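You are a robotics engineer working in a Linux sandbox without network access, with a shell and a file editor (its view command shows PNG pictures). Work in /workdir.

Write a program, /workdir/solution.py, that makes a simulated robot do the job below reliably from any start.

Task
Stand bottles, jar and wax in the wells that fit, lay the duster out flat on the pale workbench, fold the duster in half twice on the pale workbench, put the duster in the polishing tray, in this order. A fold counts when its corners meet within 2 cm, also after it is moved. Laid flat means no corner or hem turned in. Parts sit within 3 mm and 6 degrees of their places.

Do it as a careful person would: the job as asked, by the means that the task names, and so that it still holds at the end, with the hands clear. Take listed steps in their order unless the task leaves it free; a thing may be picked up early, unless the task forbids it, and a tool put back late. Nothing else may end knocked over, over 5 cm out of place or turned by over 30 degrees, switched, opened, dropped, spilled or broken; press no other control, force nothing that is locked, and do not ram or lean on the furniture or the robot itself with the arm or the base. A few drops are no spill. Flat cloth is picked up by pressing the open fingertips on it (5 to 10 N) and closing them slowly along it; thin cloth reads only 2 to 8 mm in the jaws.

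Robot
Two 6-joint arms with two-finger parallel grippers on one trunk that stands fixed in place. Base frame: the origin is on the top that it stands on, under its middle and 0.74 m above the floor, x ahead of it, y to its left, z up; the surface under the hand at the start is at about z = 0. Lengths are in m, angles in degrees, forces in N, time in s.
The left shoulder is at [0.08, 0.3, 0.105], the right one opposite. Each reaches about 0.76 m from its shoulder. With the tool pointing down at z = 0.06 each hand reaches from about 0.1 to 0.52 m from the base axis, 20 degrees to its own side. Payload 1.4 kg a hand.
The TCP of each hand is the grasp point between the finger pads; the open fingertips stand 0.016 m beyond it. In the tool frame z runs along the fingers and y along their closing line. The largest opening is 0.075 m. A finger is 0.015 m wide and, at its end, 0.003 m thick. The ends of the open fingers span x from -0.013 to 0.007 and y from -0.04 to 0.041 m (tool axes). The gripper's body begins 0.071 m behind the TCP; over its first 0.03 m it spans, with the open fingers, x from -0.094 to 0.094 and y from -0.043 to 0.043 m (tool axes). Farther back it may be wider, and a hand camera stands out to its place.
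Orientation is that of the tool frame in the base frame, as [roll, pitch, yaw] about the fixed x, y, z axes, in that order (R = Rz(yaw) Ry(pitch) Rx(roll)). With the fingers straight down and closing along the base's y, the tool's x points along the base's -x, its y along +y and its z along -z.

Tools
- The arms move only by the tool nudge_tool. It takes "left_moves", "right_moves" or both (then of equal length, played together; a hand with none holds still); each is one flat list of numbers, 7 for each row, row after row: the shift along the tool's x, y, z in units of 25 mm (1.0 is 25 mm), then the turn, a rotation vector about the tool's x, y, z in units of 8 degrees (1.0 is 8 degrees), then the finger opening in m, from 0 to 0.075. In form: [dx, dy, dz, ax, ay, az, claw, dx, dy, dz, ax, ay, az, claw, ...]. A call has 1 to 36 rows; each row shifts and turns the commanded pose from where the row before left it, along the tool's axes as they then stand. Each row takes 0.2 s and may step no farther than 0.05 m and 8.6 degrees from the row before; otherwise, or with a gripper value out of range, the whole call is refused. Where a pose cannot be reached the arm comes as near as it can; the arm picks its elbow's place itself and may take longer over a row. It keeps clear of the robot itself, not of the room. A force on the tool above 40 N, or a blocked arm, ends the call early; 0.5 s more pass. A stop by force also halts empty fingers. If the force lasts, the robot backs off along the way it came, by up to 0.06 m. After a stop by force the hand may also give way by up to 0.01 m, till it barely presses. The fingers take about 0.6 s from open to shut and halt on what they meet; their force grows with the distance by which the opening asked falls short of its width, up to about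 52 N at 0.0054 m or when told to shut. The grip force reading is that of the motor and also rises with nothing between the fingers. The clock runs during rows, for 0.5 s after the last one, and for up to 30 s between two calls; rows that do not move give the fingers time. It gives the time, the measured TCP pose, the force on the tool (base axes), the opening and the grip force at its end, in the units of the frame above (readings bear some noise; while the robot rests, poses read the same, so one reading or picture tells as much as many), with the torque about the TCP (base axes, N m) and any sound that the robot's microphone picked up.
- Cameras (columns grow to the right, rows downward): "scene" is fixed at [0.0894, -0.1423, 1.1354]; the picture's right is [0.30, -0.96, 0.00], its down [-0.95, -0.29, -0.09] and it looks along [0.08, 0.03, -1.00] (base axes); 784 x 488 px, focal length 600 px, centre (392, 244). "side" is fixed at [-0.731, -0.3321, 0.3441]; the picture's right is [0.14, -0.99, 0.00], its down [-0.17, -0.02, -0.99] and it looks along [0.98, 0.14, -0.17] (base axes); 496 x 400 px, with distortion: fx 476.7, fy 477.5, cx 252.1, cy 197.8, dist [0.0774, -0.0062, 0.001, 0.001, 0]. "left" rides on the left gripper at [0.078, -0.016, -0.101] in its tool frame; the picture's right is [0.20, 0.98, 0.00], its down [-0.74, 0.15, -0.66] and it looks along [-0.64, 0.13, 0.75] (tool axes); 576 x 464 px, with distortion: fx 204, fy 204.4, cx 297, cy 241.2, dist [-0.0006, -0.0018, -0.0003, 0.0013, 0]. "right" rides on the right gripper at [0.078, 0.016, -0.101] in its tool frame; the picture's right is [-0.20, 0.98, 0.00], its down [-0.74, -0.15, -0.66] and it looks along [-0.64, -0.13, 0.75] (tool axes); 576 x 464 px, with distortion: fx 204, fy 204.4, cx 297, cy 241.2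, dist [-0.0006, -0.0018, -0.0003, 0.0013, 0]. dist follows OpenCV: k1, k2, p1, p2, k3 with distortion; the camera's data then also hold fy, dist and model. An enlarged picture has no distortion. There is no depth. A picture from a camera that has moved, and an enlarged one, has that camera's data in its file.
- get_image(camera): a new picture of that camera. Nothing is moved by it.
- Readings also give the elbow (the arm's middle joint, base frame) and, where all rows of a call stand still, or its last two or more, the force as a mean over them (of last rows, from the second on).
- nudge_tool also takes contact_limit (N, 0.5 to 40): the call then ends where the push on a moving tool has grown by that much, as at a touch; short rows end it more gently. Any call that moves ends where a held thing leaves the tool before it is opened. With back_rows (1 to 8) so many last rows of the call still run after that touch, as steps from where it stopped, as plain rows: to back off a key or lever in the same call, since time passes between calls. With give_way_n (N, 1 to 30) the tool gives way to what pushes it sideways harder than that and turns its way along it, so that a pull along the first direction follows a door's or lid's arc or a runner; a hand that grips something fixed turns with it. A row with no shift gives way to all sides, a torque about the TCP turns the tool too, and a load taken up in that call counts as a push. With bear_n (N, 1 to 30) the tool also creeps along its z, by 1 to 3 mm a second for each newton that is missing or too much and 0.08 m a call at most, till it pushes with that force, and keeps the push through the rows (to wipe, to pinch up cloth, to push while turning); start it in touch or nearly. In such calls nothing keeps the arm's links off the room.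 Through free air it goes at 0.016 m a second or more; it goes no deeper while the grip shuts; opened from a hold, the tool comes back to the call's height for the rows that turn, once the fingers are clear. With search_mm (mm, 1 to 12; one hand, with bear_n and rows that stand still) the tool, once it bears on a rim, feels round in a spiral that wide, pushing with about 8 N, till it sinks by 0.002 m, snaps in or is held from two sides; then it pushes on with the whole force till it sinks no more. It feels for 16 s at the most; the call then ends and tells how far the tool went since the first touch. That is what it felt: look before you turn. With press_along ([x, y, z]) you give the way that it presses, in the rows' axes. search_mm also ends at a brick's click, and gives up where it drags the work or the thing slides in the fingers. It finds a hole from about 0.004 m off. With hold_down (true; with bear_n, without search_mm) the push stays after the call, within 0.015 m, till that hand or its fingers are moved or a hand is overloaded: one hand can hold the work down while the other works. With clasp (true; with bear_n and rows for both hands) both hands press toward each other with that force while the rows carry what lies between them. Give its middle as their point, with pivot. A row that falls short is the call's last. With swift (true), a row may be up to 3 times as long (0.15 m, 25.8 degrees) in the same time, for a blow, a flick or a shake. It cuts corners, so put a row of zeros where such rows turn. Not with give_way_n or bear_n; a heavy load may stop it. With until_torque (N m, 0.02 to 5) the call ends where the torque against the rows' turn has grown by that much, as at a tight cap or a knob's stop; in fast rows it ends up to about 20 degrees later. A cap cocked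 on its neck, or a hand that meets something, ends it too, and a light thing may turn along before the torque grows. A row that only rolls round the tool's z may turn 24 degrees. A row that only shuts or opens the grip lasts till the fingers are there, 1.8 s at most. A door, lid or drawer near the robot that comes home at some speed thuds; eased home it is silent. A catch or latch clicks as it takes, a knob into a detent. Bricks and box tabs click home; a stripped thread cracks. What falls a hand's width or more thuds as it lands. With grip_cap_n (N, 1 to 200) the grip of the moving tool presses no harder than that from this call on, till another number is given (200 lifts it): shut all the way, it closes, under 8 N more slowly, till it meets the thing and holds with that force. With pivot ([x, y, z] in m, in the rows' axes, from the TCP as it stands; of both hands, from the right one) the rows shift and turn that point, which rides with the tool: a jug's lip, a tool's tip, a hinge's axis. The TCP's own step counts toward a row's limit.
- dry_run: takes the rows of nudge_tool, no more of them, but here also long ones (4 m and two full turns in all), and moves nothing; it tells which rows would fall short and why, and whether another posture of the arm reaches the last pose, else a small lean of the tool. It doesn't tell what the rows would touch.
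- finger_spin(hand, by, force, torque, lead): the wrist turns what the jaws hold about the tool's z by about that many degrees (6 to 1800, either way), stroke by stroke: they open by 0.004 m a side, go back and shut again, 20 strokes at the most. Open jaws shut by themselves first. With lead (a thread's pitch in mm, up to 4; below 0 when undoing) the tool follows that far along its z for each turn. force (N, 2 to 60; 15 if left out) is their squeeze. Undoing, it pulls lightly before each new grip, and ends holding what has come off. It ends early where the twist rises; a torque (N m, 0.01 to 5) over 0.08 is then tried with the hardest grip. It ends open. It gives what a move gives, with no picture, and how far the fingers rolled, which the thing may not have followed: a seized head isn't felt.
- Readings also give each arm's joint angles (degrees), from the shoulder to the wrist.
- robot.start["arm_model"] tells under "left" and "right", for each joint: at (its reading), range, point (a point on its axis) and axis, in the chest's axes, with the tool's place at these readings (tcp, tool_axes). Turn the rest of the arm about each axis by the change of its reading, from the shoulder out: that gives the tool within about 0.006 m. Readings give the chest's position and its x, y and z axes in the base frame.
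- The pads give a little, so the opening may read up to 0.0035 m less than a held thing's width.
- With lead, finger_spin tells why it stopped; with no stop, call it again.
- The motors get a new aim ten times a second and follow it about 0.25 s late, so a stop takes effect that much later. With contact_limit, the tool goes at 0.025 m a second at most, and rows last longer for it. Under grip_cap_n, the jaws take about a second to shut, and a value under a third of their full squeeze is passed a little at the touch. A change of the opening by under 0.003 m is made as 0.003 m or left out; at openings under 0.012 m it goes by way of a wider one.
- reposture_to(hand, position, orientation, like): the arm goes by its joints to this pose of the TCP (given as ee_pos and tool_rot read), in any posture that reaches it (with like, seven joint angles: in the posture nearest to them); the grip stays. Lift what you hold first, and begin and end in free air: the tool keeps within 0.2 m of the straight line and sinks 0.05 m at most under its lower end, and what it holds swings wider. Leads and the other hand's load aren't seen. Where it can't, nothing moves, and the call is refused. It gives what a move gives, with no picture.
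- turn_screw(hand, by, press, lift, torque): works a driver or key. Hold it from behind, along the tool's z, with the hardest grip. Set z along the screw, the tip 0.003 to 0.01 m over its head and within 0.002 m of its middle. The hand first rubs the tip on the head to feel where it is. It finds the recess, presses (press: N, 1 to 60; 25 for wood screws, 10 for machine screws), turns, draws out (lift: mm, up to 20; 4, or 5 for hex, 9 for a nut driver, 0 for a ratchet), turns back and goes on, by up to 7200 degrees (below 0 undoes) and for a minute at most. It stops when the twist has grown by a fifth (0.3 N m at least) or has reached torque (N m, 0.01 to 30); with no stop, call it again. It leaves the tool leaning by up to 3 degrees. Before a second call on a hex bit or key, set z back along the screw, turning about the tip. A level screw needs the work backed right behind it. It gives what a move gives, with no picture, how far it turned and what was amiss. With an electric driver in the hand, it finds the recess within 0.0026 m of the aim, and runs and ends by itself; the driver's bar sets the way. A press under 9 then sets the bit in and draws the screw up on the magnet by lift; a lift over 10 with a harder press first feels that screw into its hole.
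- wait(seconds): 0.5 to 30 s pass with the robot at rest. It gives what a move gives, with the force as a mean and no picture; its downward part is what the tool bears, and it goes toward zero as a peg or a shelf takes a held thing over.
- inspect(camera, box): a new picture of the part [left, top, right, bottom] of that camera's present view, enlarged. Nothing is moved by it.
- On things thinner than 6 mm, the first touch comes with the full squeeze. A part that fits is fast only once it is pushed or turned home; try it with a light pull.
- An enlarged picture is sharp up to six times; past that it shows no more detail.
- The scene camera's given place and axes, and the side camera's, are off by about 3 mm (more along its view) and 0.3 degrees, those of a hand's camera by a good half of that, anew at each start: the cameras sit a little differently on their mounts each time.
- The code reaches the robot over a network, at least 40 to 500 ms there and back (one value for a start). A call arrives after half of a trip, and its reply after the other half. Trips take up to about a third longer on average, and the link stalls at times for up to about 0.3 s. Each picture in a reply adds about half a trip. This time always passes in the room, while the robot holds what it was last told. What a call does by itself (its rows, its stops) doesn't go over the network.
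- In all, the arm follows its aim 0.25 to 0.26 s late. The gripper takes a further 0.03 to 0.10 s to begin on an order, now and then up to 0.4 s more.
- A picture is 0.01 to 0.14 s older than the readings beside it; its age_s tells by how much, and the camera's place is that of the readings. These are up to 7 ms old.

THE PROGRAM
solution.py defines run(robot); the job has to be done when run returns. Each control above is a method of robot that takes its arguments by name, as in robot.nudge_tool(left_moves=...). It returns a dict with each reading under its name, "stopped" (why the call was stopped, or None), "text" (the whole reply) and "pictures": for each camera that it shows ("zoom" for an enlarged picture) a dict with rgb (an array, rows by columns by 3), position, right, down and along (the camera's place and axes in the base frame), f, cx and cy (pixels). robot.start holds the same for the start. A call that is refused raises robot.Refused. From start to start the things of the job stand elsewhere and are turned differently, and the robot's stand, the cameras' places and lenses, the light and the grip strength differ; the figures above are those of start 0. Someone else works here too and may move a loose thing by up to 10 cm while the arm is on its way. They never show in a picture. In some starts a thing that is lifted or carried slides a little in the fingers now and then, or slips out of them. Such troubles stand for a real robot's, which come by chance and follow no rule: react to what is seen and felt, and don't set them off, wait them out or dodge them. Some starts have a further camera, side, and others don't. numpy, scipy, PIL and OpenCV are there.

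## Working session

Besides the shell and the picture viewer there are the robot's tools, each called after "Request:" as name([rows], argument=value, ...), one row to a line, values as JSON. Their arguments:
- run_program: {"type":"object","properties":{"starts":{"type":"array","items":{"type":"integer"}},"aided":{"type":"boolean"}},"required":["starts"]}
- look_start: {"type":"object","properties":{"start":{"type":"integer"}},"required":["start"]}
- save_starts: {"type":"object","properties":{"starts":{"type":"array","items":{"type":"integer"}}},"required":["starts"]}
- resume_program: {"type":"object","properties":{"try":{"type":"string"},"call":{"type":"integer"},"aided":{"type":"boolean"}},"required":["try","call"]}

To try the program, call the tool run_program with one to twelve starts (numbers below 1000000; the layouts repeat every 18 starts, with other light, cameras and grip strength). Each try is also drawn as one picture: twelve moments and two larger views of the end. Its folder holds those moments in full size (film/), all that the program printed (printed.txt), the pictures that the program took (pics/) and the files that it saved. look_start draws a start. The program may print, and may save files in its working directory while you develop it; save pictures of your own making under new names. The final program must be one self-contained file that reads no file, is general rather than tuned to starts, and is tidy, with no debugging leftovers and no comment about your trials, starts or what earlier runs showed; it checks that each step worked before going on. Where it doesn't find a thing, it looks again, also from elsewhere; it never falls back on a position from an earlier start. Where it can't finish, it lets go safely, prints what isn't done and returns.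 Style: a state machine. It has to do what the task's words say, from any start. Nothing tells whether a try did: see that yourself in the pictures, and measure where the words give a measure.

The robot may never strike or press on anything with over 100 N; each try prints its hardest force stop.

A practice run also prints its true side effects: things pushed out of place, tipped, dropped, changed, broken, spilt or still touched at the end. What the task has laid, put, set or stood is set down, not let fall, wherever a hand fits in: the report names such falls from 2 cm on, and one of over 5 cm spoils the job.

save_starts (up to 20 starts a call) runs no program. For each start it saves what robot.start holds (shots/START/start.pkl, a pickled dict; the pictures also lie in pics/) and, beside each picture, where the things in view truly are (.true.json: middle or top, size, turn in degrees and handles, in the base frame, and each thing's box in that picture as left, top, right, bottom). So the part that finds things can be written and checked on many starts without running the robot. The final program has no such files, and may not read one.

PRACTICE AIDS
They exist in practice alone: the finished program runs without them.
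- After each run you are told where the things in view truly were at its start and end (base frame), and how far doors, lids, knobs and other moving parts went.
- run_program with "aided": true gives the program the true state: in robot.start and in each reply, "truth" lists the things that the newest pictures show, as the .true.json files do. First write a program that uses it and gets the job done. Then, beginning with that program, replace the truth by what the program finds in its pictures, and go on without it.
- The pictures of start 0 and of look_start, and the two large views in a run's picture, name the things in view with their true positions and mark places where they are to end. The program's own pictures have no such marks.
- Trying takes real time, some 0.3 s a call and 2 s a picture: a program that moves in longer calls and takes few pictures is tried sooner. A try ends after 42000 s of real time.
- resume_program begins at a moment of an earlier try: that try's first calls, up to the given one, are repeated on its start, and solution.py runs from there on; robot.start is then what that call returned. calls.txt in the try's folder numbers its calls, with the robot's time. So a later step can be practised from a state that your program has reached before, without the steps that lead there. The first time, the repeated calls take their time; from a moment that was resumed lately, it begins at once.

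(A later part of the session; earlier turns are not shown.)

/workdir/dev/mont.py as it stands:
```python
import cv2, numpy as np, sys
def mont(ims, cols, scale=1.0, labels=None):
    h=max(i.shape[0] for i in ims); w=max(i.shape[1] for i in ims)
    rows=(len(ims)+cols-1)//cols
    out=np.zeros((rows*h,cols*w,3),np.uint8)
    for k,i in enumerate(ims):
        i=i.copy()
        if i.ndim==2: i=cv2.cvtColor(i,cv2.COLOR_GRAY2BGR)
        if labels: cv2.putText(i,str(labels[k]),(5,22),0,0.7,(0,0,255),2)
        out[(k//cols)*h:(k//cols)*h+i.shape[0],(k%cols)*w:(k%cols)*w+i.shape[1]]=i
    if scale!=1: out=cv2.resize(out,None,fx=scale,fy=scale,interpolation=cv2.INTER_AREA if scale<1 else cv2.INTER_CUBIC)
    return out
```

```bash
cd /workdir; cat parts/40_room.py parts/50_slide.py; cat dev/w.py dev/sq.py
```

```text
# ------------------------------------------------------------------- the room

RAISED = [(-35, 75, 60), (-10, 70, 70), (-25, 105, 70), (-10, 35, 65), (20, 45, 70), (-25, 55, 65)]
BACK_LIMIT, FRONT_LIMIT, SIDE_LIMIT, CLUTTER_TOP, OVERHEAD = -0.17, 0.72, 0.43, 0.28, 0.9


def yellower_than_wood(rgb, bench):
    """How much yellower each cell is than the wood among the bench's cells: cloth is more so, grey things are less."""
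    yellow, wood = tints(rgb, 0.7)[2], 0.3
    for window in (0.2, 0.1):
        wood = np.median(np.append(yellow[bench & (abs(yellow - wood) < window)], wood))
    return yellow - wood


def prism_gap(level_gap, z, top):
    return np.hypot(level_gap, np.maximum(z - top, 0))


def ball_gap(ours, theirs):
    return float((np.linalg.norm(ours[0][:, None] - theirs[0], axis=2) - ours[1][:, None] - theirs[1]).min())


class Room:
    """What the arms must keep clear of, and the ways round it."""

    def __init__(self, rig, tray):
        self.rig, self.tray = rig, tray
        self.grid = Grid([-0.25, -1.0], [0.8, 1.0], 0.005)
        self.bare, self.overseen = np.zeros((2, *self.grid.shape), bool)
        self.clutter_gap = np.ones(self.grid.shape)
        self.front, self.open_side = FRONT_LIMIT, 0

    def survey(self, cam):
        """Note what a picture shows of the bench: its bare parts, its front edge and the clutter at its sides."""
        rgb, seen = self.grid.picture(cam)
        x, y = np.moveaxis(self.grid.places(), -1, 0)
        seen &= np.hypot(x - cam["position"][0], y - cam["position"][1]) < 2.2 * cam["position"][2]
        bench = seen & (self.bare if self.bare.any() else x < 0.45)
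        if bench.sum() < 1000:
            return
        bare = ndimage.binary_opening(seen & (yellower_than_wood(rgb, bench) > -0.085), iterations=2)
        overhead = cam["position"][2] > OVERHEAD
        self.overseen |= seen & overhead
        self.bare |= bare & (overhead | ~self.overseen | (abs(y) > SIDE_LIMIT))
        shares = self.bare[:, abs(y[0]) < SIDE_LIMIT].mean(1)
        self.front = float(x[(x[:, 0] > 0.4) & (shares < 0.3) | (x[:, 0] > FRONT_LIMIT), 0][0]) - 0.012
        clutter = ~self.bare & (abs(y) > SIDE_LIMIT + 0.07) & (x < self.front - 0.03)
        self.clutter_gap = ndimage.distance_transform_edt(~ndimage.binary_opening(clutter)) * self.grid.cell

    def clearance(self, arm, q, width=OPEN, touching=False, spare=None, others=True):
        """Least gap between an arm and its surroundings; touching fingers may be at bench or tray."""
        centres, radii = arm.spheres(q, width)
        x, y, z = centres.T
        low = np.minimum(z, prism_gap(self.tray.gap(centres), z, RIM_TOP))
        low[:4] += touching
        gaps = [low, x - BACK_LIMIT, FRONT_LIMIT - x, np.hypot(x, y) - 0.045,
                prism_gap(self.grid.read(self.clutter_gap, centres), z, CLUTTER_TOP)]
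        gaps += [SIDE_LIMIT - side * y for side in (1, -1) if side != self.open_side]
        gaps += [prism_gap(np.maximum(np.hypot(x - t.foot[0], y - t.foot[1]) - t.radius, 0), z, t.foot[2] + t.height)
                 for t in self.tray.containers if t.foot is not None and t is not spare]
        for other in self.rig.arms:
            mount = prism_gap(np.maximum(np.hypot(x - other.axis[0], y - other.axis[1]) - 0.05, 0), z, 0.14)
            plate = np.linalg.norm(np.maximum(abs(centres[:, :2] - other.axis[:2]) - [0.04, 0.1], 0), axis=1)
            gaps += [np.minimum(mount, prism_gap(plate, z, 0.02)) + (np.arange(len(z)) > 19)]
            if others and other is not arm:
                theirs, sizes = other.resting_spheres()
                gaps.append((np.linalg.norm(centres[:, None] - theirs, axis=2) - sizes).min(1) - 0.02)
        wrist_ahead = (chain(arm.axis, q)[2][3] - arm.axis)[:2] @ toward(q[0])
        return float(min((np.min(gaps, 0) - radii).min(), wrist_ahead - 0.005))

    def route(self, arm, goal, margin):
        """A joint path to the goal that keeps its distance, by way of raised postures if need be."""
        if not arm.fell_short:
            arm.aim = arm.motor_pose()
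        start = arm.motor_joints(arm.aim)
        margin = min(margin, *(self.clearance(arm, q, arm.width) - 0.004 for q in (start, goal)))
        leaving, arriving = ([vec(q[0], *posture, 0, q[5]) for posture in RAISED] for q in (start, goal))
        ahead = [vec(bearing, *posture, 0, 0) for bearing in (-20 * arm.side, 0) for posture in RAISED]
        ways = [[]] + [[q] for q in leaving + arriving + ahead] + [[a, b] for a in leaving for b in arriving]
        ways += [[a, b, c] for a, c in zip(leaving, arriving) for b in ahead]
        ways += [[arm.joints_for(*arm.raised(0.06)), *way] for way in ways[:25]]
        legs = {}

        def leg(a, b):
            key = a.tobytes() + b.tobytes()
            if key not in legs:
                path = arm.sweep(a, b)
                legs[key] = path if all(self.clearance(arm, q, arm.width) >= margin for q in path) else None
            return legs[key]

        for stops in sorted(([start, *way, goal] for way in ways), key=lambda s: abs(np.diff(s, axis=0))[:, :5].sum()):
            if all(leg(a, b) for a, b in zip(stops, stops[1:])):
                return [q for a, b in zip(stops, stops[1:]) for q in leg(a, b)]
        return None

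    def travel(self, arm, goal, width=None):
        self.make_way(arm, [goal])
        path = self.route(arm, goal, 0.02 if arm.calibrated else 0.04)
        if path is None:
            raise Setback(f"no free way for the {arm.name} arm")
        if arm.play(path, width):
            raise Setback(f"the {arm.name} arm met something on its way")

    def make_way(self, arm, path, gap=0.05):
        """Send the other arm off if it stands near a path of this one."""
        other = self.rig.other(arm)
        taken = [np.concatenate(part) for part in zip(*(arm.spheres(q, OPEN) for q in path))]
        if ball_gap(taken, other.resting_spheres()) < gap and not other.holding:
            self.stand_aside(other, lambda q: max(gap + 0.03 - ball_gap(taken, other.spheres(q, OPEN)), 0))

    def hidden(self, arm, q, points):
        """Which points the arm hides from the scene camera."""
        centres, radii = arm.spheres(q, arm.width)
        eye = self.rig.scene["position"]
        rays = (points - eye) / np.linalg.norm(points - eye, axis=1, keepdims=True)
        return (np.linalg.norm(np.cross(rays[:, None], centres - eye), axis=2) < radii + 0.02).any(1)

    def clear_view(self, points):
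        """Take the arms out of the scene camera's view of the points; one that is hemmed in waits for the other."""
        waiting = sorted(self.rig.arms, key=lambda arm: arm.tip()[2])
        for arm in waiting:
            if self.hidden(arm, arm.motor_joints(arm.aim), points).any() or arm.tip()[2] < 0.15:
                if not self.stand_aside(arm, lambda q: self.hidden(arm, q, points).mean()) and len(waiting) == 2:
                    self.make_way(arm, [arm.motor_joints()], 0.1)
                    waiting.append(arm)

    def stand_aside(self, arm, cost):
        """Raise an arm to the posture of least cost that it can get to; tells whether there was one."""
        now = arm.motor_joints(arm.aim)
        spots = [vec(arm.side * bearing, *posture, 0, 0) for bearing in range(-50, 111, 10) for posture in RAISED]
        spots = [q for q in spots if self.clearance(arm, q) > 0.03 and arm.side * arm.true_pose(q)[0][1] > 0.12]
        for q in sorted(spots, key=lambda q: cost(q) + abs(q - now).sum() / 20000)[:15]:
            path = self.route(arm, q, 0.02 if arm.calibrated else 0.04)
            if abs(q - now).max() < 1 or (path and not arm.play(path)):
                return True
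        return False

    def arm_mask(self, cam):
        """Where the arms show in a picture of the scene camera."""
        mask = np.zeros(cam["rgb"].shape[:2], np.uint8)
        for arm in self.rig.arms:
            centres, radii = arm.resting_spheres()
            sizes = cam["f"] * (radii + 0.012) / ((centres - cam["position"]) @ cam["along"])
            for pixel, size in zip(project(cam, centres), sizes):
                cv2.circle(mask, tuple(int(v) for v in pixel), int(size), 1, -1)
        return mask


# ---------------------------------------------------------------- calibration

def hand_camera_at(arm, q):
    """The hand camera as it would stand at joint angles q."""
    p, R = arm.true_pose(q)
    return carried(arm.camera, R, p)


def hand_picture(rig, arm):
    arm.hold()
    return arm.true_camera(rig.picture(arm.name), arm.motor_joints())


def hand_close_up(rig, arm, points):
    """An enlarged picture of the points by a hand's camera."""
    arm.hold()
    q = arm.motor_joints()
    return arm.true_camera(rig.close_up(arm.name, hand_camera_at(arm, q), points, 12), q)


def in_hand_view(cam, points):
    """Which points show in a hand picture beside and above the fingers."""
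    pixels = project(cam, points)
    size = np.array(cam["rgb"].shape[1::-1])
    u, v = (pixels / size).T
    return in_picture(cam, pixels, 10) & ((v < 0.46) | ((abs(u - 0.5) > 0.27) & (v < 0.62)))


def look_at(room, arm, points):
    """A picture of the points by a hand camera, from where it sees most of them and steeply."""
    random, views = np.random.default_rng(0), []
    for q in random.uniform([-110, -40, 30, 0, -70, -100], [110, 50, 120, 78, 70, 100], (3000, 6)):
        cam = hand_camera_at(arm, q)
        steepness = unit(cam["position"] - points.mean(0))[2]
        views.append((in_hand_view(cam, points).mean() + 0.5 * steepness, q))
    for _, q in sorted(views, key=lambda view: -view[0]):
        if arm.true_pose(q)[0][2] > 0.15 and room.clearance(arm, q, others=False) > 0.04:
            room.make_way(arm, [q])
            if room.route(arm, q, 0.02):
                room.travel(arm, q, OPEN)
                cam = hand_picture(room.rig, arm)
                room.survey(cam)
                return cam
    raise Setback(f"the {arm.name} hand has nowhere to look from")


def tray_views(room, arm, count):
    """Postures, as unlike each other as can be, from which the hand camera sees the tray well."""
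    tray, random = room.tray, np.random.default_rng(0)
    wells = np.array([tray.well(thing) for thing in tray.containers])
    views = []
    for _ in range(6000):
        p = vec(random.uniform(0.1, 0.55), arm.side * random.uniform(-0.12, 0.38), random.uniform(0.11, 0.22))
        bearing = arm.bearing(p)
        R = leaning(bearing + random.uniform(-110, 110), random.uniform(0, 40), bearing + random.uniform(-50, 50))
        q = arm.joints_for(p, R)
        if slack(q) < 4:
            continue
        cam = hand_camera_at(arm, q)
        if (in_hand_view(cam, wells).sum() >= 3 and in_hand_view(cam, tray.outline()).sum() >= 2
                and dist(cam["position"], vec(tray.middle, 0)) < 0.42 and room.clearance(arm, q, others=False) > 0.045):
            views.append((dist(cam["position"], wells.mean(0)), q))
    views = [q for _, q in sorted(views, key=lambda v: v[0])[:max(len(views) // 2, 3 * count)]]
    chosen = views[:1]
    while len(chosen) < min(count, len(views)):
        chosen.append(max(views, key=lambda q: min(dist(q, other) for other in chosen)))
    order = chosen[:1]
    while len(order) < len(chosen):
        order.append(min((q for q in chosen if not any(q is o for o in order)), key=lambda q: dist(q, order[-1])))
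    return order


def sight_tray(room, arm):
    """Locate the hand camera by the tray, and learn from that."""
    cam, q = room.rig.picture(arm.name), arm.motor_joints()
    unsure = len(arm.sightings) < 3
    spread = vec([12] * 3, [3] * 3) if unsure else vec([5] * 3, [1.2] * 3)
    seen, covariance, agreement = room.tray.locate_camera(arm.true_camera(cam, q), arm.pose()[0] + 0.1 * UP,
                                                          spread, unsure)
    if agreement > 0.5:
        arm.learn(cam, q, seen, covariance)
        room.survey(seen)


def calibrate(room, arm):
    """Show the tray to the hand camera from several postures and fit the arm's errors."""
    arm.sightings, arm.errors = [], 0 * arm.errors
    for q in tray_views(room, arm, 9):
        room.make_way(arm, [q])
        if room.route(arm, q, 0.04):
            room.travel(arm, q, OPEN)
            arm.hold()
            sight_tray(room, arm)
    misfit = abs(arm.misfit(arm.errors))[len(arm.errors):]
    if len(arm.sightings) < 5 or np.median(misfit) > 1.5:
        raise Setback(f"the {arm.name} arm could not be calibrated")
    arm.calibrated = True

# ----------------------------------------------------------- sliding the tray

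RIM_SPOTS = ([(vec(side * 0.1166, y), 90) for side in (-1, 1) for y in (-0.13, -0.09, -0.04, 0.0, 0.04)]
             + [(vec(x, -0.1566), 0) for x in (-0.08, 0.0, 0.08)])


def tray_from_above(room):
    """Measure the tray's place with the scene camera; gives the enlarged picture, or None."""
    rig, tray = room.rig, room.tray
    for again in (False, True):
        if again:
            believed = vec(tray.middle, tray.yaw)
            if tray.find(rig.picture("scene"), tray.yaw + np.arange(-51, 52, 3)) < 0.25:
                tray.put(believed)
                break
        points = tray.to_base(patch((-0.13, -0.17), (0.13, 0.17)))
        room.clear_view(points)
        view = rig.close_up("scene", rig.scene, np.vstack([tray.outline(0.02), tray.outline(0, 0.1)]))
        blocked, believed = room.arm_mask(view), vec(tray.middle, tray.yaw)
        pixels = project(view, points)
        shown = in_picture(view, pixels) & (sample(blocked, pixels) == 0)
        if shown.mean() > 0.55 and tray.fit(view, blocked, 20) > (0.3 if again else 0.48):
            return view
        tray.put(believed)
    return None


def find_tray(room):
    """Measure the tray's place, from above or else with a hand camera; gives the picture."""
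    view, tray = tray_from_above(room), room.tray
    if view is not None:
        return view
    for arm in sorted((a for a in room.rig.arms if a.calibrated), key=lambda a: -a.radius(tray.middle)):
        for q in tray_views(room, arm, 3):
            room.travel(arm, q, OPEN)
            view, believed = hand_picture(room.rig, arm), vec(tray.middle, tray.yaw)
            if tray.fit(view, finger_mask(view["rgb"]), 20) > 0.45:
                return view
            tray.put(believed)
    raise Setback("the tray is not to be seen")


def tray_course(tray, stops):
    """Places (x, y, yaw) of the tray, a small step apart, on its way through the stops."""
    course = [vec(tray.middle, tray.yaw)]
    for stop in stops:
        start = course[-1]
        move = vec(stop[:2] - start[:2], wrap(stop[2] - start[2]))
        count = int(max(1, np.linalg.norm(move[:2]) / 0.012, abs(move[2]) / 3))
        course += [start + move * k / count for k in range(1, count + 1)]
    return course


def free_course(tray, goal):
    """The most direct course to the goal on which the tray clears the robot's feet."""
    feet = np.array([vec(0.1, side * y) for side in (1, -1) for y in np.linspace(0.2, 0.4, 9)]
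                    + [0.05 * toward(angle) for angle in range(-90, 91, 30)])

    def gap(place):
        return np.linalg.norm(np.maximum(abs((feet - place[:2]) @ rot_z(place[2])[:2, :2]) - TRAY_HALF, 0), axis=1).min()

    out, back = (vec(max(place[0], 0.29), np.clip(place[1], -0.08, 0.08)) for place in (tray.middle, goal))
    for stops in ([], [vec(out, tray.yaw)], [vec(back, goal[2])], [vec(out, tray.yaw), vec(back, goal[2])]):
        course = tray_course(tray, [*stops, goal])
        straight_at_sides = all(abs(place[1]) < 0.2 or abs(wrap(place[2] - 90, 180)) < 10 for place in course[3:])
        if straight_at_sides and min(map(gap, course)) > min(gap(course[0]), gap(goal), 0.02) - 0.004:
            break
    return course


def rim_pose(place, spot, yaw, lean):
    R = rot_z(place[2]) @ leaning(yaw, lean, yaw)
    return vec(place[:2], 0) + rot_z(place[2]) @ vec(spot, 0.012) - R @ FINGERTIP, R


def best_rim_grip(room, course):
    """The arm and the poses with which one grip on the rim takes the tray farthest along its course."""
    tray, best = room.tray, (0, None, [])
    for arm, (spot, along), flip, lean in itertools.product(room.rig.arms, RIM_SPOTS, (0, 180), (0, -15, 15, -30, 30)):
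        poses, least = [], 90
        cramped = max(0.03 - np.linalg.norm(tray.cloth - spot, axis=1).min(), 0)
        for place in course:
            pose = rim_pose(place, spot, along + flip, lean)
            q = arm.joints_for(*pose)
            if min(slack(q), slack(arm.joints_for(pose[0] + 0.045 * UP, pose[1]))) < 3:
                break
            tray.put(place)
            if room.clearance(arm, q, 0.024, touching=True, others=False) < 0.006:
                break
            poses.append(pose)
            least = min(least, slack(q))
        score = len(poses) * (1 - 30 * cramped) + (min(least, 20) - abs(lean) / 3) / 40
        if len(poses) > 1 and score > best[0]:
            best = score, arm, poses
    tray.put(course[0])
    return best[1:]


def slide_tray(room, goal, within=0.012):
    """Slide the tray by its rim to a place (x, y, yaw), turning it where there is room to."""
    rig, tray = room.rig, room.tray
    for _ in range(8):
        if dist(tray.middle, goal[:2]) < within and abs(wrap(goal[2] - tray.yaw)) < 300 * within:
            return
        course = free_course(tray, goal)
        arm, poses = best_rim_grip(room, course)
        if arm is None:
            raise Setback("no grip on the tray's rim is within reach")
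        p, R = poses[0]
        room.make_way(arm, [arm.joints_for(*pose) for pose in poses[::4]])
        room.travel(arm, arm.joints_for(p + 0.045 * UP, R), 0.024)
        arm.settle(p + 0.03 * UP, R)
        if not arm.follow([(p, R)], step=0.01, contact_limit=15):
            arm.hold(0.0)
            if 0.003 < arm.reading("width") < 0.01:
                if not arm.follow(poses[1:], step=0.015):
                    arm.settle(*poses[-1])
                tray.put(course[np.argmin([dist(pose[0], arm.pose()[0]) for pose in poses])])
        arm.hold(0.024)
        arm.shift(0.04 * UP)
        find_tray(room)
    raise Setback("the tray did not get to its place")

"""dev wrapper round the real program: logs, overlays, checkpoints"""
from h import *
import core
from core import *
import traceback
class G: rec=None; job=None; t0=time.time(); stop=None; minutes=1e9
def log(*a):
    with open('log.txt','a') as f: print(G.rec.n if G.rec else '',*a,file=f)
def mm(a): return str(np.rint(1000*np.asarray(a,float)).astype(int).tolist()).replace(' ','')
def corners():
    d=G.rec.truth.get('duster',{}); return np.array(d.get('own_corners',np.zeros((4,3))))
def gaps():
    C=corners(); return [int(1000*dist(C[i],C[j])) for i,j in itertools.combinations(range(4),2)]
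class QuietRec(Rec):
    def __getattr__(s,name):
        if name.startswith('__'): raise AttributeError(name)
        def call(**k):
            rep=getattr(s.r,name)(**k); s.n+=1; s.note(rep); s.last=rep
            if s.save and name in('get_image','inspect'):
                c=list(rep['pictures'].values())[0]; f=f"v{s.n:04d}_{k['camera']}{'z' if name=='inspect' else ''}"
                cv2.imwrite(f+'.png',c['rgb'][...,::-1])
                json.dump({**{a:(b.tolist() if hasattr(b,'tolist') else b) for a,b in c.items() if a!='rgb'},'truth':rep.get('truth'),'r':s.readings},open(f+'.json','w'))
            if name in('nudge_tool','wait'):
                odd=[l for l in rep['text'].split('\n') if l.strip() and not l.startswith(('clock','left_','right_','chest','left joints','right joints','stops so far'))]
                if odd: log('   !',' | '.join(odd)[:260])
                s.readings={a:b for a,b in rep.items() if a.startswith(('left','right'))}
            return rep
        return call
def wrap_fn(owner,name,after=None,before=None):
    f=getattr(owner,name)
    def g(*a,**k):
        if before: before(*a,**k)
        r=f(*a,**k)
        if after: after(r,*a,**k)
        return r
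    g.__name__=name; setattr(owner,name,g)
def overlay(o,*a,**k):
    d=G.rec.truth.get('duster',{}); g=o.grid; im=o.rgb[::-1,::-1,::-1].copy()
    def uv(q): i=g.index(q); return (int(g.shape[1]-1-i[1]),int(g.shape[0]-1-i[0]))
    for k,q in enumerate(d.get('own_corners',[])): cv2.circle(im,uv(q),3,(255,0,0),1); cv2.putText(im,str(k),uv(q),0,0.5,(255,0,0),1)
    for t in o.tips(): cv2.line(im,uv(t.place),uv(t.place+0.02*toward(t.inward)),(0,0,255),1)
    try: s=Sheet(o); fit=f'{mm(s.lengths)} stray {1000*s.stray:.0f} {mm(s.corner_gaps)} whole {int(s.whole)}'
    except Exception as e: fit=repr(e)
    G.last=(f'o{G.rec.n:04d}.png',im,uv); cv2.imwrite(G.last[0],im)
    log('see',mm(corners()),d.get('lies_open'),'top',d.get('top_z'),'share %.2f'%o.share,fit,gaps())
def note_take(H,P,*a,**k):
    C=corners(); log('take',[(p.arm.name[0],mm(p.spot),int(p.yaw),p.lean,'c%d:%d'%(np.linalg.norm(C[:,:2]-p.spot,axis=1).argmin(),1000*np.linalg.norm(C[:,:2]-p.spot,axis=1).min())) for p in P])
    if hasattr(G,'last'):
        f,im,uv=G.last
        for p in P:
            a,b=(uv(p.spot+k*p.width/2*toward(p.yaw+90)) for k in(1,-1)); cv2.line(im,a,b,(0,150,0) if p.arm.side>0 else (150,0,150),2)
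        cv2.imwrite(f,im)
def install():
    wrap_fn(core,'see_duster',overlay)
    wrap_fn(Hands,'take',lambda r,H,P,*a,**k:log('  widths',[p.arm.reading('width') for p in P]),note_take)
    wrap_fn(Spreader,'lay_outward',before=lambda s,p:log('  outward span %.3f turn %d'%(p.span,p.turn)))
    wrap_fn(Spreader,'lay_inward',before=lambda s,p,*g:log('  inward',*g,'span %.3f turn %d'%(p.span,p.turn)))
    wrap_fn(Errand,'run',before=lambda e:log('errand',e.thing.name,e.arm.name,e.lean,np.round(e.yaws),len(e.stops)))
    wrap_fn(Errand,'insert',lambda r,e:log('  insert',r,mm(e.arm.pose()[0]-e.pose(e.room.tray.well(e.thing),0)[0]),e.arm.reading('width')))
    wrap_fn(Container,'fit_top',lambda r,t,cam,l,top:log('  top',mm(r[0]-top[:2]),'%.2f'%r[1]) if cam['position'][2]<0.5 else 0)
    wrap_fn(core,'find_containers',lambda r,room:log('wells',[mm((t.foot-room.tray.well(t))[:2]) for t in room.tray.containers],mm(room.tray.middle),'%.0f'%room.tray.yaw))
    wrap_fn(core,'slide_tray',lambda r,room,g,*a:log('slid',mm(room.tray.middle),'%.0f'%room.tray.yaw,'front %.3f'%room.front))
    def peek(tag):
        def f(r,F,*a,**k):
            rig=F.rig; at=np.mean([a.tip() for a in rig.arms if a.tip()[2]<0.25 and (a.holding or a is F.far)] or [F.far.tip()],0)
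            pts=np.array([vec(at[:2]+[a*.13,b*.13],z) for a in(-1,1) for b in(-1,1) for z in(0,at[2]+0.03)])
            if 'side' in G.rec.start['pictures']: rig.close_up('side',G.rec.start['pictures']['side'],pts)
            else: rig.close_up('scene',rig.scene,pts)
            log(' ',tag,[a.reading('width') for a in rig.arms],[mm(a.tip()) for a in rig.arms],mm(corners()),gaps())
        return f
    wrap_fn(Folder,'grip_hem',peek('hem'))
    def mark(F,tag):
        if tag in('before','in','traced','shut'):
            F.far.hold(); G.rec.inspect(camera=F.far.name,box=[180,110,420,290]); log('   ',tag,[float(a.reading('width')) for a in F.rig.arms],mm(F.far.tip()),mm(corners()))
            if tag in('before','shut') and 'side' in G.rec.start['pictures']: F.rig.close_up('side',G.rec.start['pictures']['side'],np.array([vec(F.far.tip()[:2]+[a*.06,F.side*b],z) for a in(-1,1) for b in(-.03,.15) for z in(0,.06)]))
        else: peek(tag)(0,F)
    Folder.mark=mark
    wrap_fn(End,'tunnel',lambda r,e,cam:log('  tunnel',mm(r[0]),'corner',mm(r[1]),'h',mm(r[2]),'outer',mm(e.outer),mm(corners())))
    wrap_fn(Folder,'lying_corner',lambda r,F,e,*a:log('  lying',r[2] is not None,mm(r[0]),'%.1f'%r[1],'expected',mm(e),mm(corners())))
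    wrap_fn(Folder,'release',peek('released'),lambda F,*a:peek('laid')(0,F))
    wrap_fn(Hands,'push',before=lambda H,P:log('push',[(mm(p.spot),mm(p.drift[:2]),p.yaw,p.lean) for p in P]))
    wrap_fn(Spreader,'wipe',before=lambda s,p:log('wipe',p.arm.name[0],mm(p.spot),mm(p.end),int(p.yaw),p.lean))
    wrap_fn(Spreader,'toss',before=lambda *a:log('toss'))
    for name in STATES:
        def make(name,f=getattr(Job,name)):
            def g(job):
                G.job=job; rec=job.rig.robot; job.rig.robot=None
                pickle.dump((job,name,rec.n,rec.truth),open(f'ck{rec.n:04d}.pkl','wb')); job.rig.robot=rec
                log('==',name,'t=%.0f wall %.0f cpu %.0f'%(rec.clock,time.time()-G.t0,time.process_time()))
                if name==G.stop or time.time()-G.t0>60*G.minutes and name in('spread_duster','park_tray','fetch_duster','stand_containers'): return 'done'
                try: return f(job)
                except Exception as e:
                    log('  XX',repr(e),'<',' < '.join(fr.name for fr in traceback.extract_tb(e.__traceback__)[::-1] if fr.name!='g')); raise
            g.__name__=name; return g
        setattr(Job,name,make(name))
def fresh(robot,stop=None,minutes=1e9,**limits):
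    G.minutes=minutes
    for k,v in limits.items(): STATES[k]=(v,STATES[k][1])
    G.rec=QuietRec(robot); G.stop=stop; install(); core.run(G.rec); log('end')
def load_job(robot,run,n):
    job,name,n,tr=pickle.load(open(f'/workdir/runs/{run}/ck{n:04d}.pkl','rb')); G.rec=job.rig.robot=QuietRec(robot,n); G.rec.truth=tr; G.job=job
    return job,name
def go(job,state,stop=None,**limits):
    """the program's own loop from a state on"""
    G.stop=stop; entered=dict.fromkeys(STATES,0)
    while state!='done':
        entered[state]+=1
        if entered[state]>limits.get(state,STATES[state][0]): log('limit',state); break
        try: state=getattr(job,state)()
        except (Setback,G.rec.r.Refused) as t: job.let_go()
    log('end')
"""compact sequence of the cloth stages"""
import sys,re
run=sys.argv[1]
for s in sys.argv[2].split(','):
    out=[]; last=None
    for l in open(f'/workdir/runs/{run}_start{s}/log.txt'):
        m=re.match(r'(\d+) see (\S+) (\S+) top (\S+) share (\S+) (\S+) stray (\d+) \S+ whole (\d) (.*)',l)
        if m:
            C=eval(m[2]); g=eval(m[9]); t=f"{m[1]}:{m[5][1:] if m[5][0]=='0' else m[5]}"
            if float(m[5])>0.9: t+=f"{m[6]}s{m[7]}z{max(c[2] for c in C)}"
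            elif state in('fold_again',): t+=f"{m[6]}s{m[7]}g{sorted(g)[:2]}".replace(' ','')
            elif state in('bring_tray','stow_duster','return_tray'): t+=f"{m[6]}s{m[7]}g{max(g)}"
            if m[8]=='0': t+='(part)'
            if t.split(':',1)[1]!=last: out.append(t)
            last=t.split(':',1)[1]
        m=re.match(r'\d+ == (\w+)',l)
        if m:
            state=m[1]
            if state not in('spread_duster','stand_containers','survey','calibrate'): out.append('<'+state.split('_')[0]+('2' if state=='fold_again' else '')+'>')
        m=re.match(r'\d+ +(inward|outward) (True|False)? ?span (\S+)',l)
        if m: out.append({'True':'G','False':'i',None:'O'}[m[2]]+m[3][2:4])
        if re.match(r'\d+ toss',l): out.append('T')
        if re.match(r'\d+ wipe',l): out.append('W')
        m=re.search(r"XX \w+\('(.*?)'\)",l)
        if m and state!='stand_containers': out.append('X('+' '.join(m[1].split()[1:4])+')')
    print('##',s,' '.join(out))
```

```bash
cd /workdir; for s in 18 19 20 21 23 25 26 28 32 35 40 48; do echo "## $s"; grep -h '==' runs/120_start$s/log.txt | awk '{k=$3; if(k!=last){printf "%s(%s %s w%s c%s) ", substr($3,1,7),$1,$4,$6,$8}; last=k; l=$0} END{print ""; print l}'; done; python3 dev/sq.py 120 18,19,20,21,23,25,26,28,32,35,40,48
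```

```text
## 18
survey(0 t=0 w0 c0) calibra(4 t=9 w15 c5) stand_c(62 t=97 w105 c14) park_tr(177 t=296 w298 c19) fetch_d(206 t=345 w346 c20) spread_(222 t=402 w638 c21) 
506 == spread_duster t=1130 wall 2720 cpu 35
## 19
survey(0 t=0 w0 c0) calibra(4 t=9 w22 c6) stand_c(61 t=81 w105 c14) park_tr(166 t=209 w237 c19) fetch_d(197 t=257 w290 c21) spread_(214 t=306 w523 c21) fold_on(435 t=780 w1865 c32) fold_ag(450 t=812 w1971 c33) spread_(473 t=861 w2057 c33) 
578 == spread_duster t=1091 wall 2807 cpu 38
## 20
survey(0 t=0 w0 c0) calibra(4 t=9 w21 c6) stand_c(61 t=84 w106 c15) park_tr(172 t=224 w245 c19) fetch_d(189 t=250 w276 c20) spread_(207 t=298 w471 c21) fold_on(312 t=522 w1263 c28) fold_ag(327 t=554 w1372 c28) stow_du(388 t=657 w1769 c32) return_(514 t=847 w2518 c36) park_tr(518 t=852 w2523 c37) fetch_d(519 t=852 w2524 c37) spread_(535 t=892 w2720 c37) 
535 == spread_duster t=892 wall 2720 cpu 37
## 21
survey(0 t=0 w0 c0) calibra(4 t=10 w21 c6) stand_c(61 t=106 w118 c15) park_tr(191 t=320 w325 c20) fetch_d(206 t=350 w360 c21) spread_(224 t=410 w664 c21) fold_on(324 t=660 w1330 c26) fold_ag(339 t=696 w1444 c27) stow_du(399 t=826 w1935 c31) return_(435 t=905 w2243 c32) park_tr(439 t=912 w2251 c33) fetch_d(440 t=912 w2252 c33) spread_(457 t=962 w2466 c34) 
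505 == spread_duster t=1085 wall 2856 cpu 37
## 23
survey(0 t=0 w0 c0) calibra(4 t=9 w20 c6) stand_c(61 t=88 w104 c14) park_tr(180 t=244 w258 c20) fetch_d(196 t=272 w295 c21) spread_(218 t=333 w550 c23) fold_on(346 t=629 w1470 c31) fold_ag(360 t=664 w1584 c31) spread_(374 t=695 w1644 c32) 
513 == spread_duster t=1011 wall 2757 cpu 38
## 25
survey(0 t=0 w0 c0) calibra(4 t=9 w25 c6) stand_c(61 t=82 w104 c15) park_tr(172 t=212 w243 c20) fetch_d(188 t=234 w267 c21) spread_(205 t=275 w489 c21) fold_on(477 t=826 w2121 c34) fold_ag(492 t=857 w2225 c34) stow_du(578 t=1018 w2757 c40) spread_(581 t=1025 w2763 c41) 
581 == spread_duster t=1025 wall 2763 cpu 41
## 26
survey(0 t=0 w0 c0) calibra(4 t=9 w20 c5) stand_c(61 t=102 w115 c14) park_tr(177 t=299 w315 c19) fetch_d(195 t=332 w350 c20) spread_(213 t=387 w572 c20) fold_on(360 t=765 w1691 c28) fold_ag(375 t=803 w1815 c28) stow_du(472 t=1009 w2477 c35) return_(509 t=1086 w2787 c37) park_tr(513 t=1093 w2794 c38) 
513 == park_tray t=1093 wall 2794 cpu 38
## 28
survey(0 t=0 w0 c0) calibra(4 t=9 w26 c6) stand_c(61 t=86 w107 c15) park_tr(188 t=258 w282 c20) fetch_d(205 t=283 w313 c21) spread_(261 t=396 w758 c24) fold_on(423 t=751 w1904 c32) fold_ag(439 t=783 w2005 c32) stow_du(685 t=1193 w3225 c44) return_(725 t=1261 w3463 c46) park_tr(729 t=1266 w3468 c46) 
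729 == park_tray t=1266 wall 3468 cpu 46
## 32
survey(0 t=0 w0 c0) calibra(4 t=10 w28 c6) stand_c(61 t=95 w113 c15) park_tr(201 t=293 w313 c21) fetch_d(218 t=320 w347 c22) spread_(239 t=376 w617 c23) fold_on(396 t=753 w1934 c31) fold_ag(411 t=788 w2038 c31) spread_(426 t=824 w2103 c32) 
526 == spread_duster t=1065 wall 2900 cpu 38
## 35
survey(0 t=0 w0 c0) calibra(4 t=9 w26 c6) stand_c(62 t=92 w109 c15) park_tr(171 t=259 w284 c20) fetch_d(187 t=285 w315 c21) spread_(206 t=329 w504 c21) 
515 == spread_duster t=1043 wall 2759 cpu 37
## 40
survey(0 t=0 w0 c0) calibra(4 t=9 w25 c6) stand_c(61 t=91 w105 c15) park_tr(183 t=251 w266 c20) fetch_d(216 t=302 w320 c22) spread_(231 t=346 w469 c22) 
557 == spread_duster t=1146 wall 2745 cpu 38
## 48
survey(0 t=0 w0 c0) calibra(4 t=9 w14 c5) stand_c(62 t=91 w101 c14) park_tr(171 t=243 w253 c18) fetch_d(187 t=272 w290 c20) spread_(203 t=321 w546 c20) 
547 == spread_duster t=1089 wall 2745 cpu 35
## 18 <park> <fetch> 209:.17 T 224:.21 i12 248:.25 i17 275:.52 i23 299:.59 i26 322:.57 i23 345:.58 i23 370:.79 O31 392:.66 G34 416:.95[355,349,347,338]s18z12 O33 440:.70 G33 462:.96[353,349,348,344]s24z9 W W O33
## 19 <park> <fetch> 200:.23 T 216:.28 X(pinch took no) 236:.33 i25 262:.72 i23 285:.66 i34 309:.74 X(pinch took no) O33 347:.42 X(pinch took no) X(pinch took no) 383:.41 X(pinch took no) 402:.42 G33 435:.99[353,350,352,353]s4z5 <fold> <fold2> 453:.50[174,356,176,354]s4g[4,4] <fold2> 464:.49[172,352,178,348]s4g[4,4] <fold2> 473:.49[172,357,177,343]s7g[4,4] 474:.49 i34 497:.75 X(pinch took no) 516:.72 G33 549:.89 G34
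## 20 <park> <fetch> 194:.27 T 209:.24 G29 235:.41 X(free way for) i24 263:.83 O34 286:.66(part) G33 312:1.00[356,351,355,356]s4z1 <fold> 313:1.00[357,351,354,356]s4z1 <fold2> 330:.50[359,178,355,173]s5g[1,6] <fold2> 341:.50[176,352,176,354]s3g[1,6] <stow> 391:.25[175,178,181,176]s3g21 <stow> 399:.25[174,178,181,175]s3g21 X(fingers did not) <stow> 428:.25[166,179,184,174]s9g27 X(fingers did not) <stow> 455:.25[174,167,177,182]s5g31 <stow> 463:.25[174,167,179,185]s6g30 X(fingers did not) <stow> 490:.24[168,182,185,159]s10g40 <return> 518:.25[161,166,203,186]s14g55 <park> <fetch> 521:.24 T
## 21 <park> <fetch> 209:.11 T 226:.30 G31 257:.94[319,352,358,346]s25z1 X(pinch took no) 277:.94[334,349,351,344]s7z1 O34 298:.72 G33 324:.99[352,351,354,351]s5z1 <fold> <fold2> 342:.50[355,176,352,176]s4g[1,2] <fold2> 350:.49[353,175,350,178]s4g[2,2] <stow> 402:.25[177,174,174,176]s3g26 <stow> 411:.25[178,174,173,176]s4g25 <return> 439:.23[165,171,162,176]s8g23 <park> <fetch> 442:.22 T 460:.31 i13 483:.36 i18
## 23 <park> <fetch> 199:.13 T X(free way for) <fetch> T 220:.26 X(pinch took no) i30 264:.45 X(free way for) i26 291:.75 O34 313:.44 G31 346:.98[352,352,352,347]s5z2 <fold> 347:.98[352,352,351,347]s5z2 <fold2> 363:.49[171,354,171,353]s5g[11,36] <fold2> 374:.46[173,341,176,314]s9g[11,34] 375:.46 G35 410:.56 G34 442:.58 i33 465:.88 G34 X(pinch took no)
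## 25 <park> <fetch> 190:.15 T 207:.19 G29 233:.90 i27 257:.74 X(pinch took no) 276:.73 O28 300:.59 X(pinch took no) 318:.58 G28 344:.83 O32 366:.49 G32 391:.93[354,327,344,345]s17z12 W 404:.95[354,340,345,341]s14z12 W 417:.95[354,340,344,342]s14z12 W 428:.95[353,340,345,341]s14z12 O34 451:.73 G34 477:.98[347,351,350,353]s9z10 <fold> 478:.98[347,351,350,353]s8z10 <fold2> 495:.50[176,357,173,353]s5g[6,8] <fold2> 506:.49[176,350,176,350]s6g[6,9] <fold2> 522:.50[179,355,172,353]s6g[5,9] <fold2> 530:.49[175,355,176,347]s6g[5,8] <stow> 581:.25[176,192,176,169]s17g27
## 26 <park> <fetch> 197:.18 T 215:.26 i23 242:.64 i21 266:.65 X(pinch took no) 288:.66 i28 313:.80 O34 335:.61 G33 360:.98[352,355,351,348]s6z4 <fold> <fold2> 378:.50[356,173,357,177]s4g[2,9] <fold2> 387:.49[352,171,354,178]s5g[3,9] X(fingers did not) <fold2> 419:.49[172,354,177,356]s5g[2,7] <fold2> 427:.49[172,350,178,355]s5g[3,8] <stow> 476:.25[177,176,181,175]s4g8 <stow> 486:.25[175,177,180,176]s4g9 <return> 513:.25[164,194,191,161]s18g35 <park>
## 28 <park> <fetch> 210:.17(part) T X(pinch took no) <fetch> 229:.19(part) T X(pinch took no) <fetch> 248:.20(part) T 263:.31 G30 292:.72 i24 316:.71 i26 341:.75 O30 363:.65 G29 389:.93[346,355,355,320]s24z1 W 399:.97[350,350,352,352]s33z1 G28 423:.98[350,350,355,351]s7z8 <fold> 424:.98[350,350,356,351]s7z8 <fold2> 442:.50[179,353,174,356]s5g[4,6] <fold2> 453:.50[178,351,177,353]s6g[5,7] X(fingers did not) <fold2> 484:.50[180,354,174,355]s6g[7,7] <fold2> 494:.50[179,351,176,353]s5g[7,7] X(fingers did not) <fold2> 526:.50[180,356,174,355]s6g[7,7] <fold2> 535:.50[179,352,176,353]s6g[6,6] X(fingers did not) <fold2> 569:.50[181,352,174,356]s6g[4,8] X(fingers did not) <fold2> 601:.50[179,358,175,355]s6g[3,8] <fold2> 609:.50[178,352,177,353]s6g[3,7] X(fingers did not) <fold2>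 641:.50[180,353,175,355]s6g[3,7] <stow> 688:.26[177,182,180,177]s8g237 <stow> 698:.25[177,180,178,176]s9g236 <return> 729:.26[168,186,182,197]s19g239 <park>
## 32 <park> <fetch> 223:.23 T 241:.16 i21 267:.27 i26 G28 314:.87 G26 341:.96[338,347,354,351]s16z20 W 350:.96[339,346,353,352]s7z16 O33 372:.77 G33 396:.97[353,349,347,353]s7z11 <fold> 397:.97[352,348,347,353]s7z11 <fold2> 414:.49[352,172,354,173]s5g[4,8] <fold2> 426:.45[352,187,346,145]s23g[5,8] 431:.45 G33 457:.52 i34 481:.89 O34 504:.76 G34
## 35 <park> <fetch> 190:.16 T 208:.25 i20 232:.24 i31 260:.48 i30 286:.82 G34 O33 334:.72 G32 358:.91[343,335,352,322]s13z3 O33 380:.71 G33 404:.97[344,350,351,352]s5z5 O32 426:.72 G32 451:.93[344,355,353,322]s15z4 G30 478:.95[341,353,353,339]s8z4 W 492:.96[345,355,351,338]s5z4 G28
## 40 <park> <fetch> 218:.08 T 233:.26 i17 257:.54 X(pinch took no) 276:.55 X(pinch took no) 296:.57 i28 321:.50 X(pinch took no) 341:.49 X(pinch took no) G34 385:.59 i34 407:.89 G34 431:.96[351,346,350,343]s10z4 W W O30 479:.69 G32 502:.98[354,356,350,344]s5z5 G30 531:.85 G27
## 48 <park> <fetch> 190:.15 T 205:.21 G31 235:.29 G27 260:.76 O34 282:.67 G33 307:.93[347,354,351,317]s8z3 O32 328:.74 G33 353:.89 G30 378:.94[341,350,347,341]s18z1 W W G33 431:.97[353,351,344,353]s15z3 W W G33 478:.97[353,351,343,353]s15z3 W 490:.97[353,351,343,353]s14z3 W O32 525:.73 G33
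```

```bash
cd /workdir; for s in 20 21 25 26 28; do echo "## $s"; grep -v 'hardest press' runs/120_start$s/log.txt | awk '/== fold_again/{p=1} /== stow_duster/{if(p){exit}} p' | grep -E 'tunnel|  in |shut|hem|raised|laid|released|lying|XX|!' | cut -c1-250; done
```

```text
## 20
352   tunnel [308,-17] corner [353,-17] h 12 outer [367,-6] [[362,347,1],[352,-7,1],[346,-8,1],[362,341,2]]
359     in [0.0747, 0.0289] [357,12,16] [[363,343,1],[360,8,14],[358,-4,33],[363,337,2]]
365     shut [0.075, 0.0018] [357,5,18] [[363,342,1],[357,4,22],[354,-14,33],[363,337,2]]
374   lying True [198,-21] 1.4 expected [191,-8] [[363,342,1],[358,4,25],[354,-15,36],[363,336,2]]
381   hem [0.0022, 0.0018] ['[212,9,9]', '[356,5,21]'] [[356,335,1],[356,4,25],[353,-15,36],[356,329,2]] [331, 351, 6, 22, 325, 345]
383   raised [0.002, 0.0018] ['[211,-170,147]', '[357,-176,160]'] [[375,75,1],[355,-169,172],[348,-173,191],[375,69,2]] [298, 313, 6, 20, 293, 308]
384   lying True [381,69] -1.7 expected [364,70] [[375,75,1],[355,-169,172],[348,-173,191],[375,69,2]]
386   laid [0.002, 0.002] ['[227,41,9]', '[372,45,15]'] [[369,91,1],[373,51,24],[369,50,44],[370,85,2]] [46, 59, 6, 20, 40, 54]
388   released [0.019, 0.0189] ['[227,103,50]', '[377,106,55]'] [[373,103,1],[373,83,10],[376,99,2],[373,97,1]] [21, 5, 5, 18, 16, 3]
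## 21
361   tunnel [308,-21] corner [348,-20] h 16 outer [369,-6] [[374,343,1],[358,-11,1],[356,-11,2],[375,342,1]]
369     in [0.075, 0.0288] [358,9,18] [[374,343,1],[373,9,1],[375,-8,21],[375,341,1]]
375     shut [0.075, 0.0021] [358,1,20] [[375,341,1],[369,18,15],[372,-12,33],[376,339,1]]
382   lying True [197,-25] 2.2 expected [194,-8] [[375,340,1],[371,18,16],[373,-12,34],[376,339,1]]
388    ! stopped in row 28 (left hand): the held thing left the tool; the commanded pose is now the measured one
392   hem [0.0017, 0.0021] ['[211,12,10]', '[358,1,20]'] [[372,337,1],[370,18,16],[368,-10,32],[372,335,1]] [319, 348, 2, 32, 317, 346]
394   raised [0.0017, 0.0021] ['[209,-169,145]', '[357,-175,161]'] [[393,77,1],[370,-166,152],[364,-172,181],[394,75,1]] [287, 308, 2, 30, 285, 307]
395   lying True [388,70] -1.2 expected [365,70] [[393,77,1],[370,-166,152],[364,-172,181],[394,75,1]]
397   laid [0.0017, 0.0021] ['[232,43,8]', '[379,46,14]'] [[390,95,1],[391,52,4],[388,51,34],[390,93,8]] [43, 55, 7, 30, 41, 49]
399   released [0.0191, 0.0193] ['[229,102,52]', '[384,106,54]'] [[392,108,1],[385,91,20],[386,102,3],[392,106,1]] [26, 8, 2, 20, 25, 7]
## 25
517   tunnel [298,-18] corner [346,-22] h 4 outer [356,-14] [[394,332,1],[392,326,7],[360,-18,5],[359,-13,1]]
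519   XX Setback("the corner's two layers did not stand up") < scoop < take_end < fold_strip < fold_again
542   tunnel [305,-6] corner [348,-11] h 8 outer [363,-7] [[405,344,1],[402,337,7],[362,-7,4],[364,-3,1]]
549     in [0.0745, 0.0289] [355,17,19] [[405,340,1],[402,333,7],[367,-13,25],[370,-10,20]]
555     shut [0.0748, 0.0019] [354,9,18] [[406,338,1],[403,331,7],[365,-17,34],[368,-12,30]]
562   lying True [185,-9] -6.3 expected [189,13] [[406,336,1],[403,329,7],[370,-15,37],[372,-10,33]]
567    ! stopped in row 30 (left hand): the held thing left the tool; the commanded pose is now the measured one
571   hem [0.0019, 0.0019] ['[199,22,11]', '[347,8,20]'] [[398,327,1],[395,320,7],[363,-16,37],[365,-11,33]] [9, 346, 341, 338, 333, 6]
573   raised [0.0019, 0.0019] ['[199,-171,148]', '[348,-175,161]'] [[393,68,1],[390,60,7],[359,-180,190],[362,-179,186]] [10, 313, 310, 303, 299, 5]
574   lying True [378,67] -2.2 expected [357,70] [[393,68,1],[390,60,7],[359,-180,190],[362,-179,186]]
576   laid [0.0016, 0.0019] ['[217,43,8]', '[363,41,14]'] [[394,87,1],[392,80,7],[380,39,43],[382,39,38]] [9, 65, 61, 55, 52, 5]
578   released [0.0192, 0.0186] ['[218,103,52]', '[369,104,54]'] [[396,107,1],[393,101,8],[382,124,1],[375,111,19]] [9, 22, 27, 26, 23, 23]
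## 26
398   tunnel [315,-12] corner [359,-11] h 8 outer [370,-5] [[366,347,1],[365,344,1],[362,-7,1],[360,-1,2]]
399    ! the right wrist leant on something, up to 23 N
405     in [0.0746, 0.0289] [351,16,16] [[368,342,1],[367,339,1],[382,5,1],[379,10,5]]
411     shut [0.0749, 0.0] [353,8,15] [[368,342,1],[367,339,1],[375,-11,1],[374,-3,6]]
414   XX Setback('the fingers did not get all layers') < bite < scoop < take_end < fold_strip < fold_again
436   tunnel [316,-12] corner [357,-12] h 10 outer [371,-5] [[381,342,1],[380,340,1],[360,-8,1],[362,-2,1]]
443     in [0.0745, 0.03] [361,18,16] [[381,340,1],[380,337,1],[356,-13,21],[369,-10,21]]
449     shut [0.0746, 0.0021] [361,10,18] [[382,337,1],[381,335,1],[357,-13,32],[367,-13,33]]
458   lying True [199,-22] 1.1 expected [198,-5] [[383,336,1],[381,335,1],[359,-13,36],[369,-12,36]]
465   hem [0.0021, 0.0021] ['[211,10,10]', '[361,10,21]'] [[377,331,1],[376,329,1],[359,-13,36],[369,-12,36]] [2, 346, 344, 344, 342, 10]
467   raised [0.0021, 0.0021] ['[211,-171,148]', '[363,-176,161]'] [[396,60,1],[395,59,1],[355,-178,190],[365,-178,189]] [1, 306, 304, 305, 303, 10]
468   lying True [397,58] -1.4 expected [367,70] [[396,60,1],[395,59,1],[355,-178,190],[365,-178,189]]
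470   laid [0.0021, 0.0022] ['[240,30,7]', '[389,32,15]'] [[393,74,2],[391,74,1],[386,32,44],[396,33,41]] [2, 59, 56, 60, 57, 10]
472   released [0.0191, 0.0191] ['[239,89,49]', '[391,93,54]'] [[394,93,2],[393,92,1],[391,88,4],[399,90,2]] [1, 6, 5, 5, 6, 8]
## 28
464   tunnel [312,-22] corner [348,-24] h 13 outer [364,-9] [[349,-19,2],[347,-17,1],[375,330,2],[379,326,7]]
470     in [0.0748, 0.0288] [356,4,18] [[357,-20,26],[351,-26,1],[376,327,2],[379,323,7]]
476     shut [0.075, 0.0015] [354,-4,21] [[353,-24,37],[352,-26,1],[376,327,2],[379,323,7]]
478    ! the right wrist leant on something, up to 12 N
479    ! the right wrist leant on something, up to 13 N
479   XX Setback('the fingers did not get all layers') < bite < scoop < take_end < fold_strip < fold_again
480    ! the right wrist leant on something, up to 9 N
481    ! the right wrist leant on something, up to 6 N
504   tunnel [317,-17] corner [347,-19] h 17 outer [368,-5] [[346,-17,2],[344,-15,1],[381,334,2],[384,330,7]]
512     in [0.0746, 0.0295] [359,10,18] [[362,-15,27],[352,-21,1],[381,332,2],[384,328,7]]
518     shut [0.0748, 0.0015] [357,3,21] [[359,-17,37],[353,-21,1],[381,332,2],[384,328,7]]
521   XX Setback('the fingers did not get all layers') < bite < scoop < take_end < fold_strip < fold_again
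546   tunnel [320,-12] corner [355,-15] h 13 outer [367,-5] [[359,-5,2],[356,-8,1],[383,342,2],[386,337,7]]
555     in [0.0748, 0.0295] [358,15,21] [[365,-4,21],[360,-14,1],[383,337,2],[387,332,7]]
561     shut [0.075, 0.0015] [357,7,22] [[362,-8,35],[361,-14,1],[383,337,2],[387,332,7]]
564   XX Setback('the fingers did not get all layers') < bite < scoop < take_end < fold_strip < fold_again
579   tunnel [318,-24] corner [355,-26] h 12 outer [369,-12] [[356,-21,1],[358,-18,1],[385,330,2],[388,325,7]]
587     in [0.0748, 0.0295] [359,3,17] [[368,-19,19],[363,-26,1],[386,325,2],[390,320,7]]
593     shut [0.075, 0.0015] [359,-5,19] [[367,-23,33],[365,-25,1],[386,325,2],[390,320,7]]
596   XX Setback('the fingers did not get all layers') < bite < scoop < take_end < fold_strip < fold_again
618   tunnel [311,-12] corner [350,-14] h 16 outer [370,-4] [[351,-10,1],[351,-6,1],[388,342,2],[391,337,7]]
627     in [0.0745, 0.0295] [359,14,21] [[369,-5,20],[359,-16,1],[388,337,2],[391,332,7]]
633     shut [0.0746, 0.0015] [358,6,22] [[367,-8,33],[364,-15,1],[388,337,2],[391,332,7]]
636   XX Setback('the fingers did not get all layers') < bite < scoop < take_end < fold_strip < fold_again
650   tunnel [320,-25] corner [358,-27] h 15 outer [372,-13] [[358,-24,2],[357,-20,1],[389,330,2],[392,324,7]]
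658     in [0.0743, 0.0295] [361,1,18] [[368,-24,21],[361,-28,1],[389,325,2],[393,318,7]]
664     shut [0.0748, 0.0017] [360,-6,20] [[366,-25,35],[364,-28,1],[389,325,2],[393,318,7]]
671   lying True [201,-17] 0.7 expected [192,-3] [[369,-23,38],[365,-28,1],[390,324,2],[393,318,7]]
678   hem [0.0022, 0.0017] ['[216,15,9]', '[361,-7,20]'] [[370,-23,38],[356,-35,1],[385,318,2],[389,312,7]] [41, 343, 336, 354, 348, 8]
680   raised [0.0021, 0.0017] ['[211,-169,146]', '[360,-176,160]'] [[364,-180,187],[211,-184,37],[375,73,2],[378,67,7]] [214, 313, 305, 306, 302, 8]
681   lying True [378,75] -0.9 expected [365,70] [[364,-180,187],[211,-184,37],[375,73,2],[378,67,7]]
683   laid [0.0021, 0.0017] ['[224,46,7]', '[372,48,12]'] [[382,46,36],[205,-70,13],[375,78,2],[377,72,12]] [212, 47, 35, 225, 223, 11]
685   released [0.0185, 0.0186] ['[225,106,50]', '[373,110,51]'] [[385,95,7],[182,-28,12],[378,92,2],[381,89,5]] [237, 9, 7, 230, 230, 5]
```

```bash
cd /workdir; ls runs/120_start28 | grep -E 'v04[5-7]|v050'; ls runs/120_start20 | grep -E 'v03[4-6]'; cat dev/om.py; python3 dev/om.py 120 3 330 20:v352-359 21:v361-369 25:v542-549 26:v436-443 28:v464-470 28:v504-512
```

```text
v0453_scenez.json
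v0453_scenez.png
v0464_rightz.json
v0464_rightz.png
v0470_rightz.json
v0470_rightz.png
v0476_rightz.json
v0476_rightz.png
v0477_sidez.json
v0477_sidez.png
v0504_rightz.json
v0504_rightz.png
v0341_scenez.json
v0341_scenez.png
v0352_rightz.json
v0352_rightz.png
v0359_rightz.json
v0359_rightz.png
v0365_rightz.json
v0365_rightz.png
v0366_sidez.json
v0366_sidez.png
"""montage of named pictures: run s:pattern ..."""
import sys,glob,os; sys.path.insert(0,'/workdir/dev')
from mont import *
run,cols,h=sys.argv[1],int(sys.argv[2]),int(sys.argv[3]); fs=[];labs=[]
for a in sys.argv[4:]:
    s,ps=a.split(':')
    for p in ps.split(','):
        if '-' in p:
            k=p[0]; lo,hi=map(int,p[1:].split('-')); got=[f for f in sorted(glob.glob(f'/workdir/runs/{run}_start{s}/{k}*.png')) if lo<=int(os.path.basename(f)[1:5])<=hi]
        else: got=sorted(glob.glob(f'/workdir/runs/{run}_start{s}/{p[0]}{int(p[1:]):04d}*.png'))
        fs+=got; labs+=[s+':'+os.path.basename(f)[:-4] for f in got]
ims=[cv2.imread(f) for f in fs]; ims=[cv2.resize(i,(int(i.shape[1]*h/i.shape[0]),h),interpolation=cv2.INTER_AREA) for i in ims]
cv2.imwrite('/workdir/view/m.png',mont(ims,cols,1,labs)); print(len(fs))
12
```

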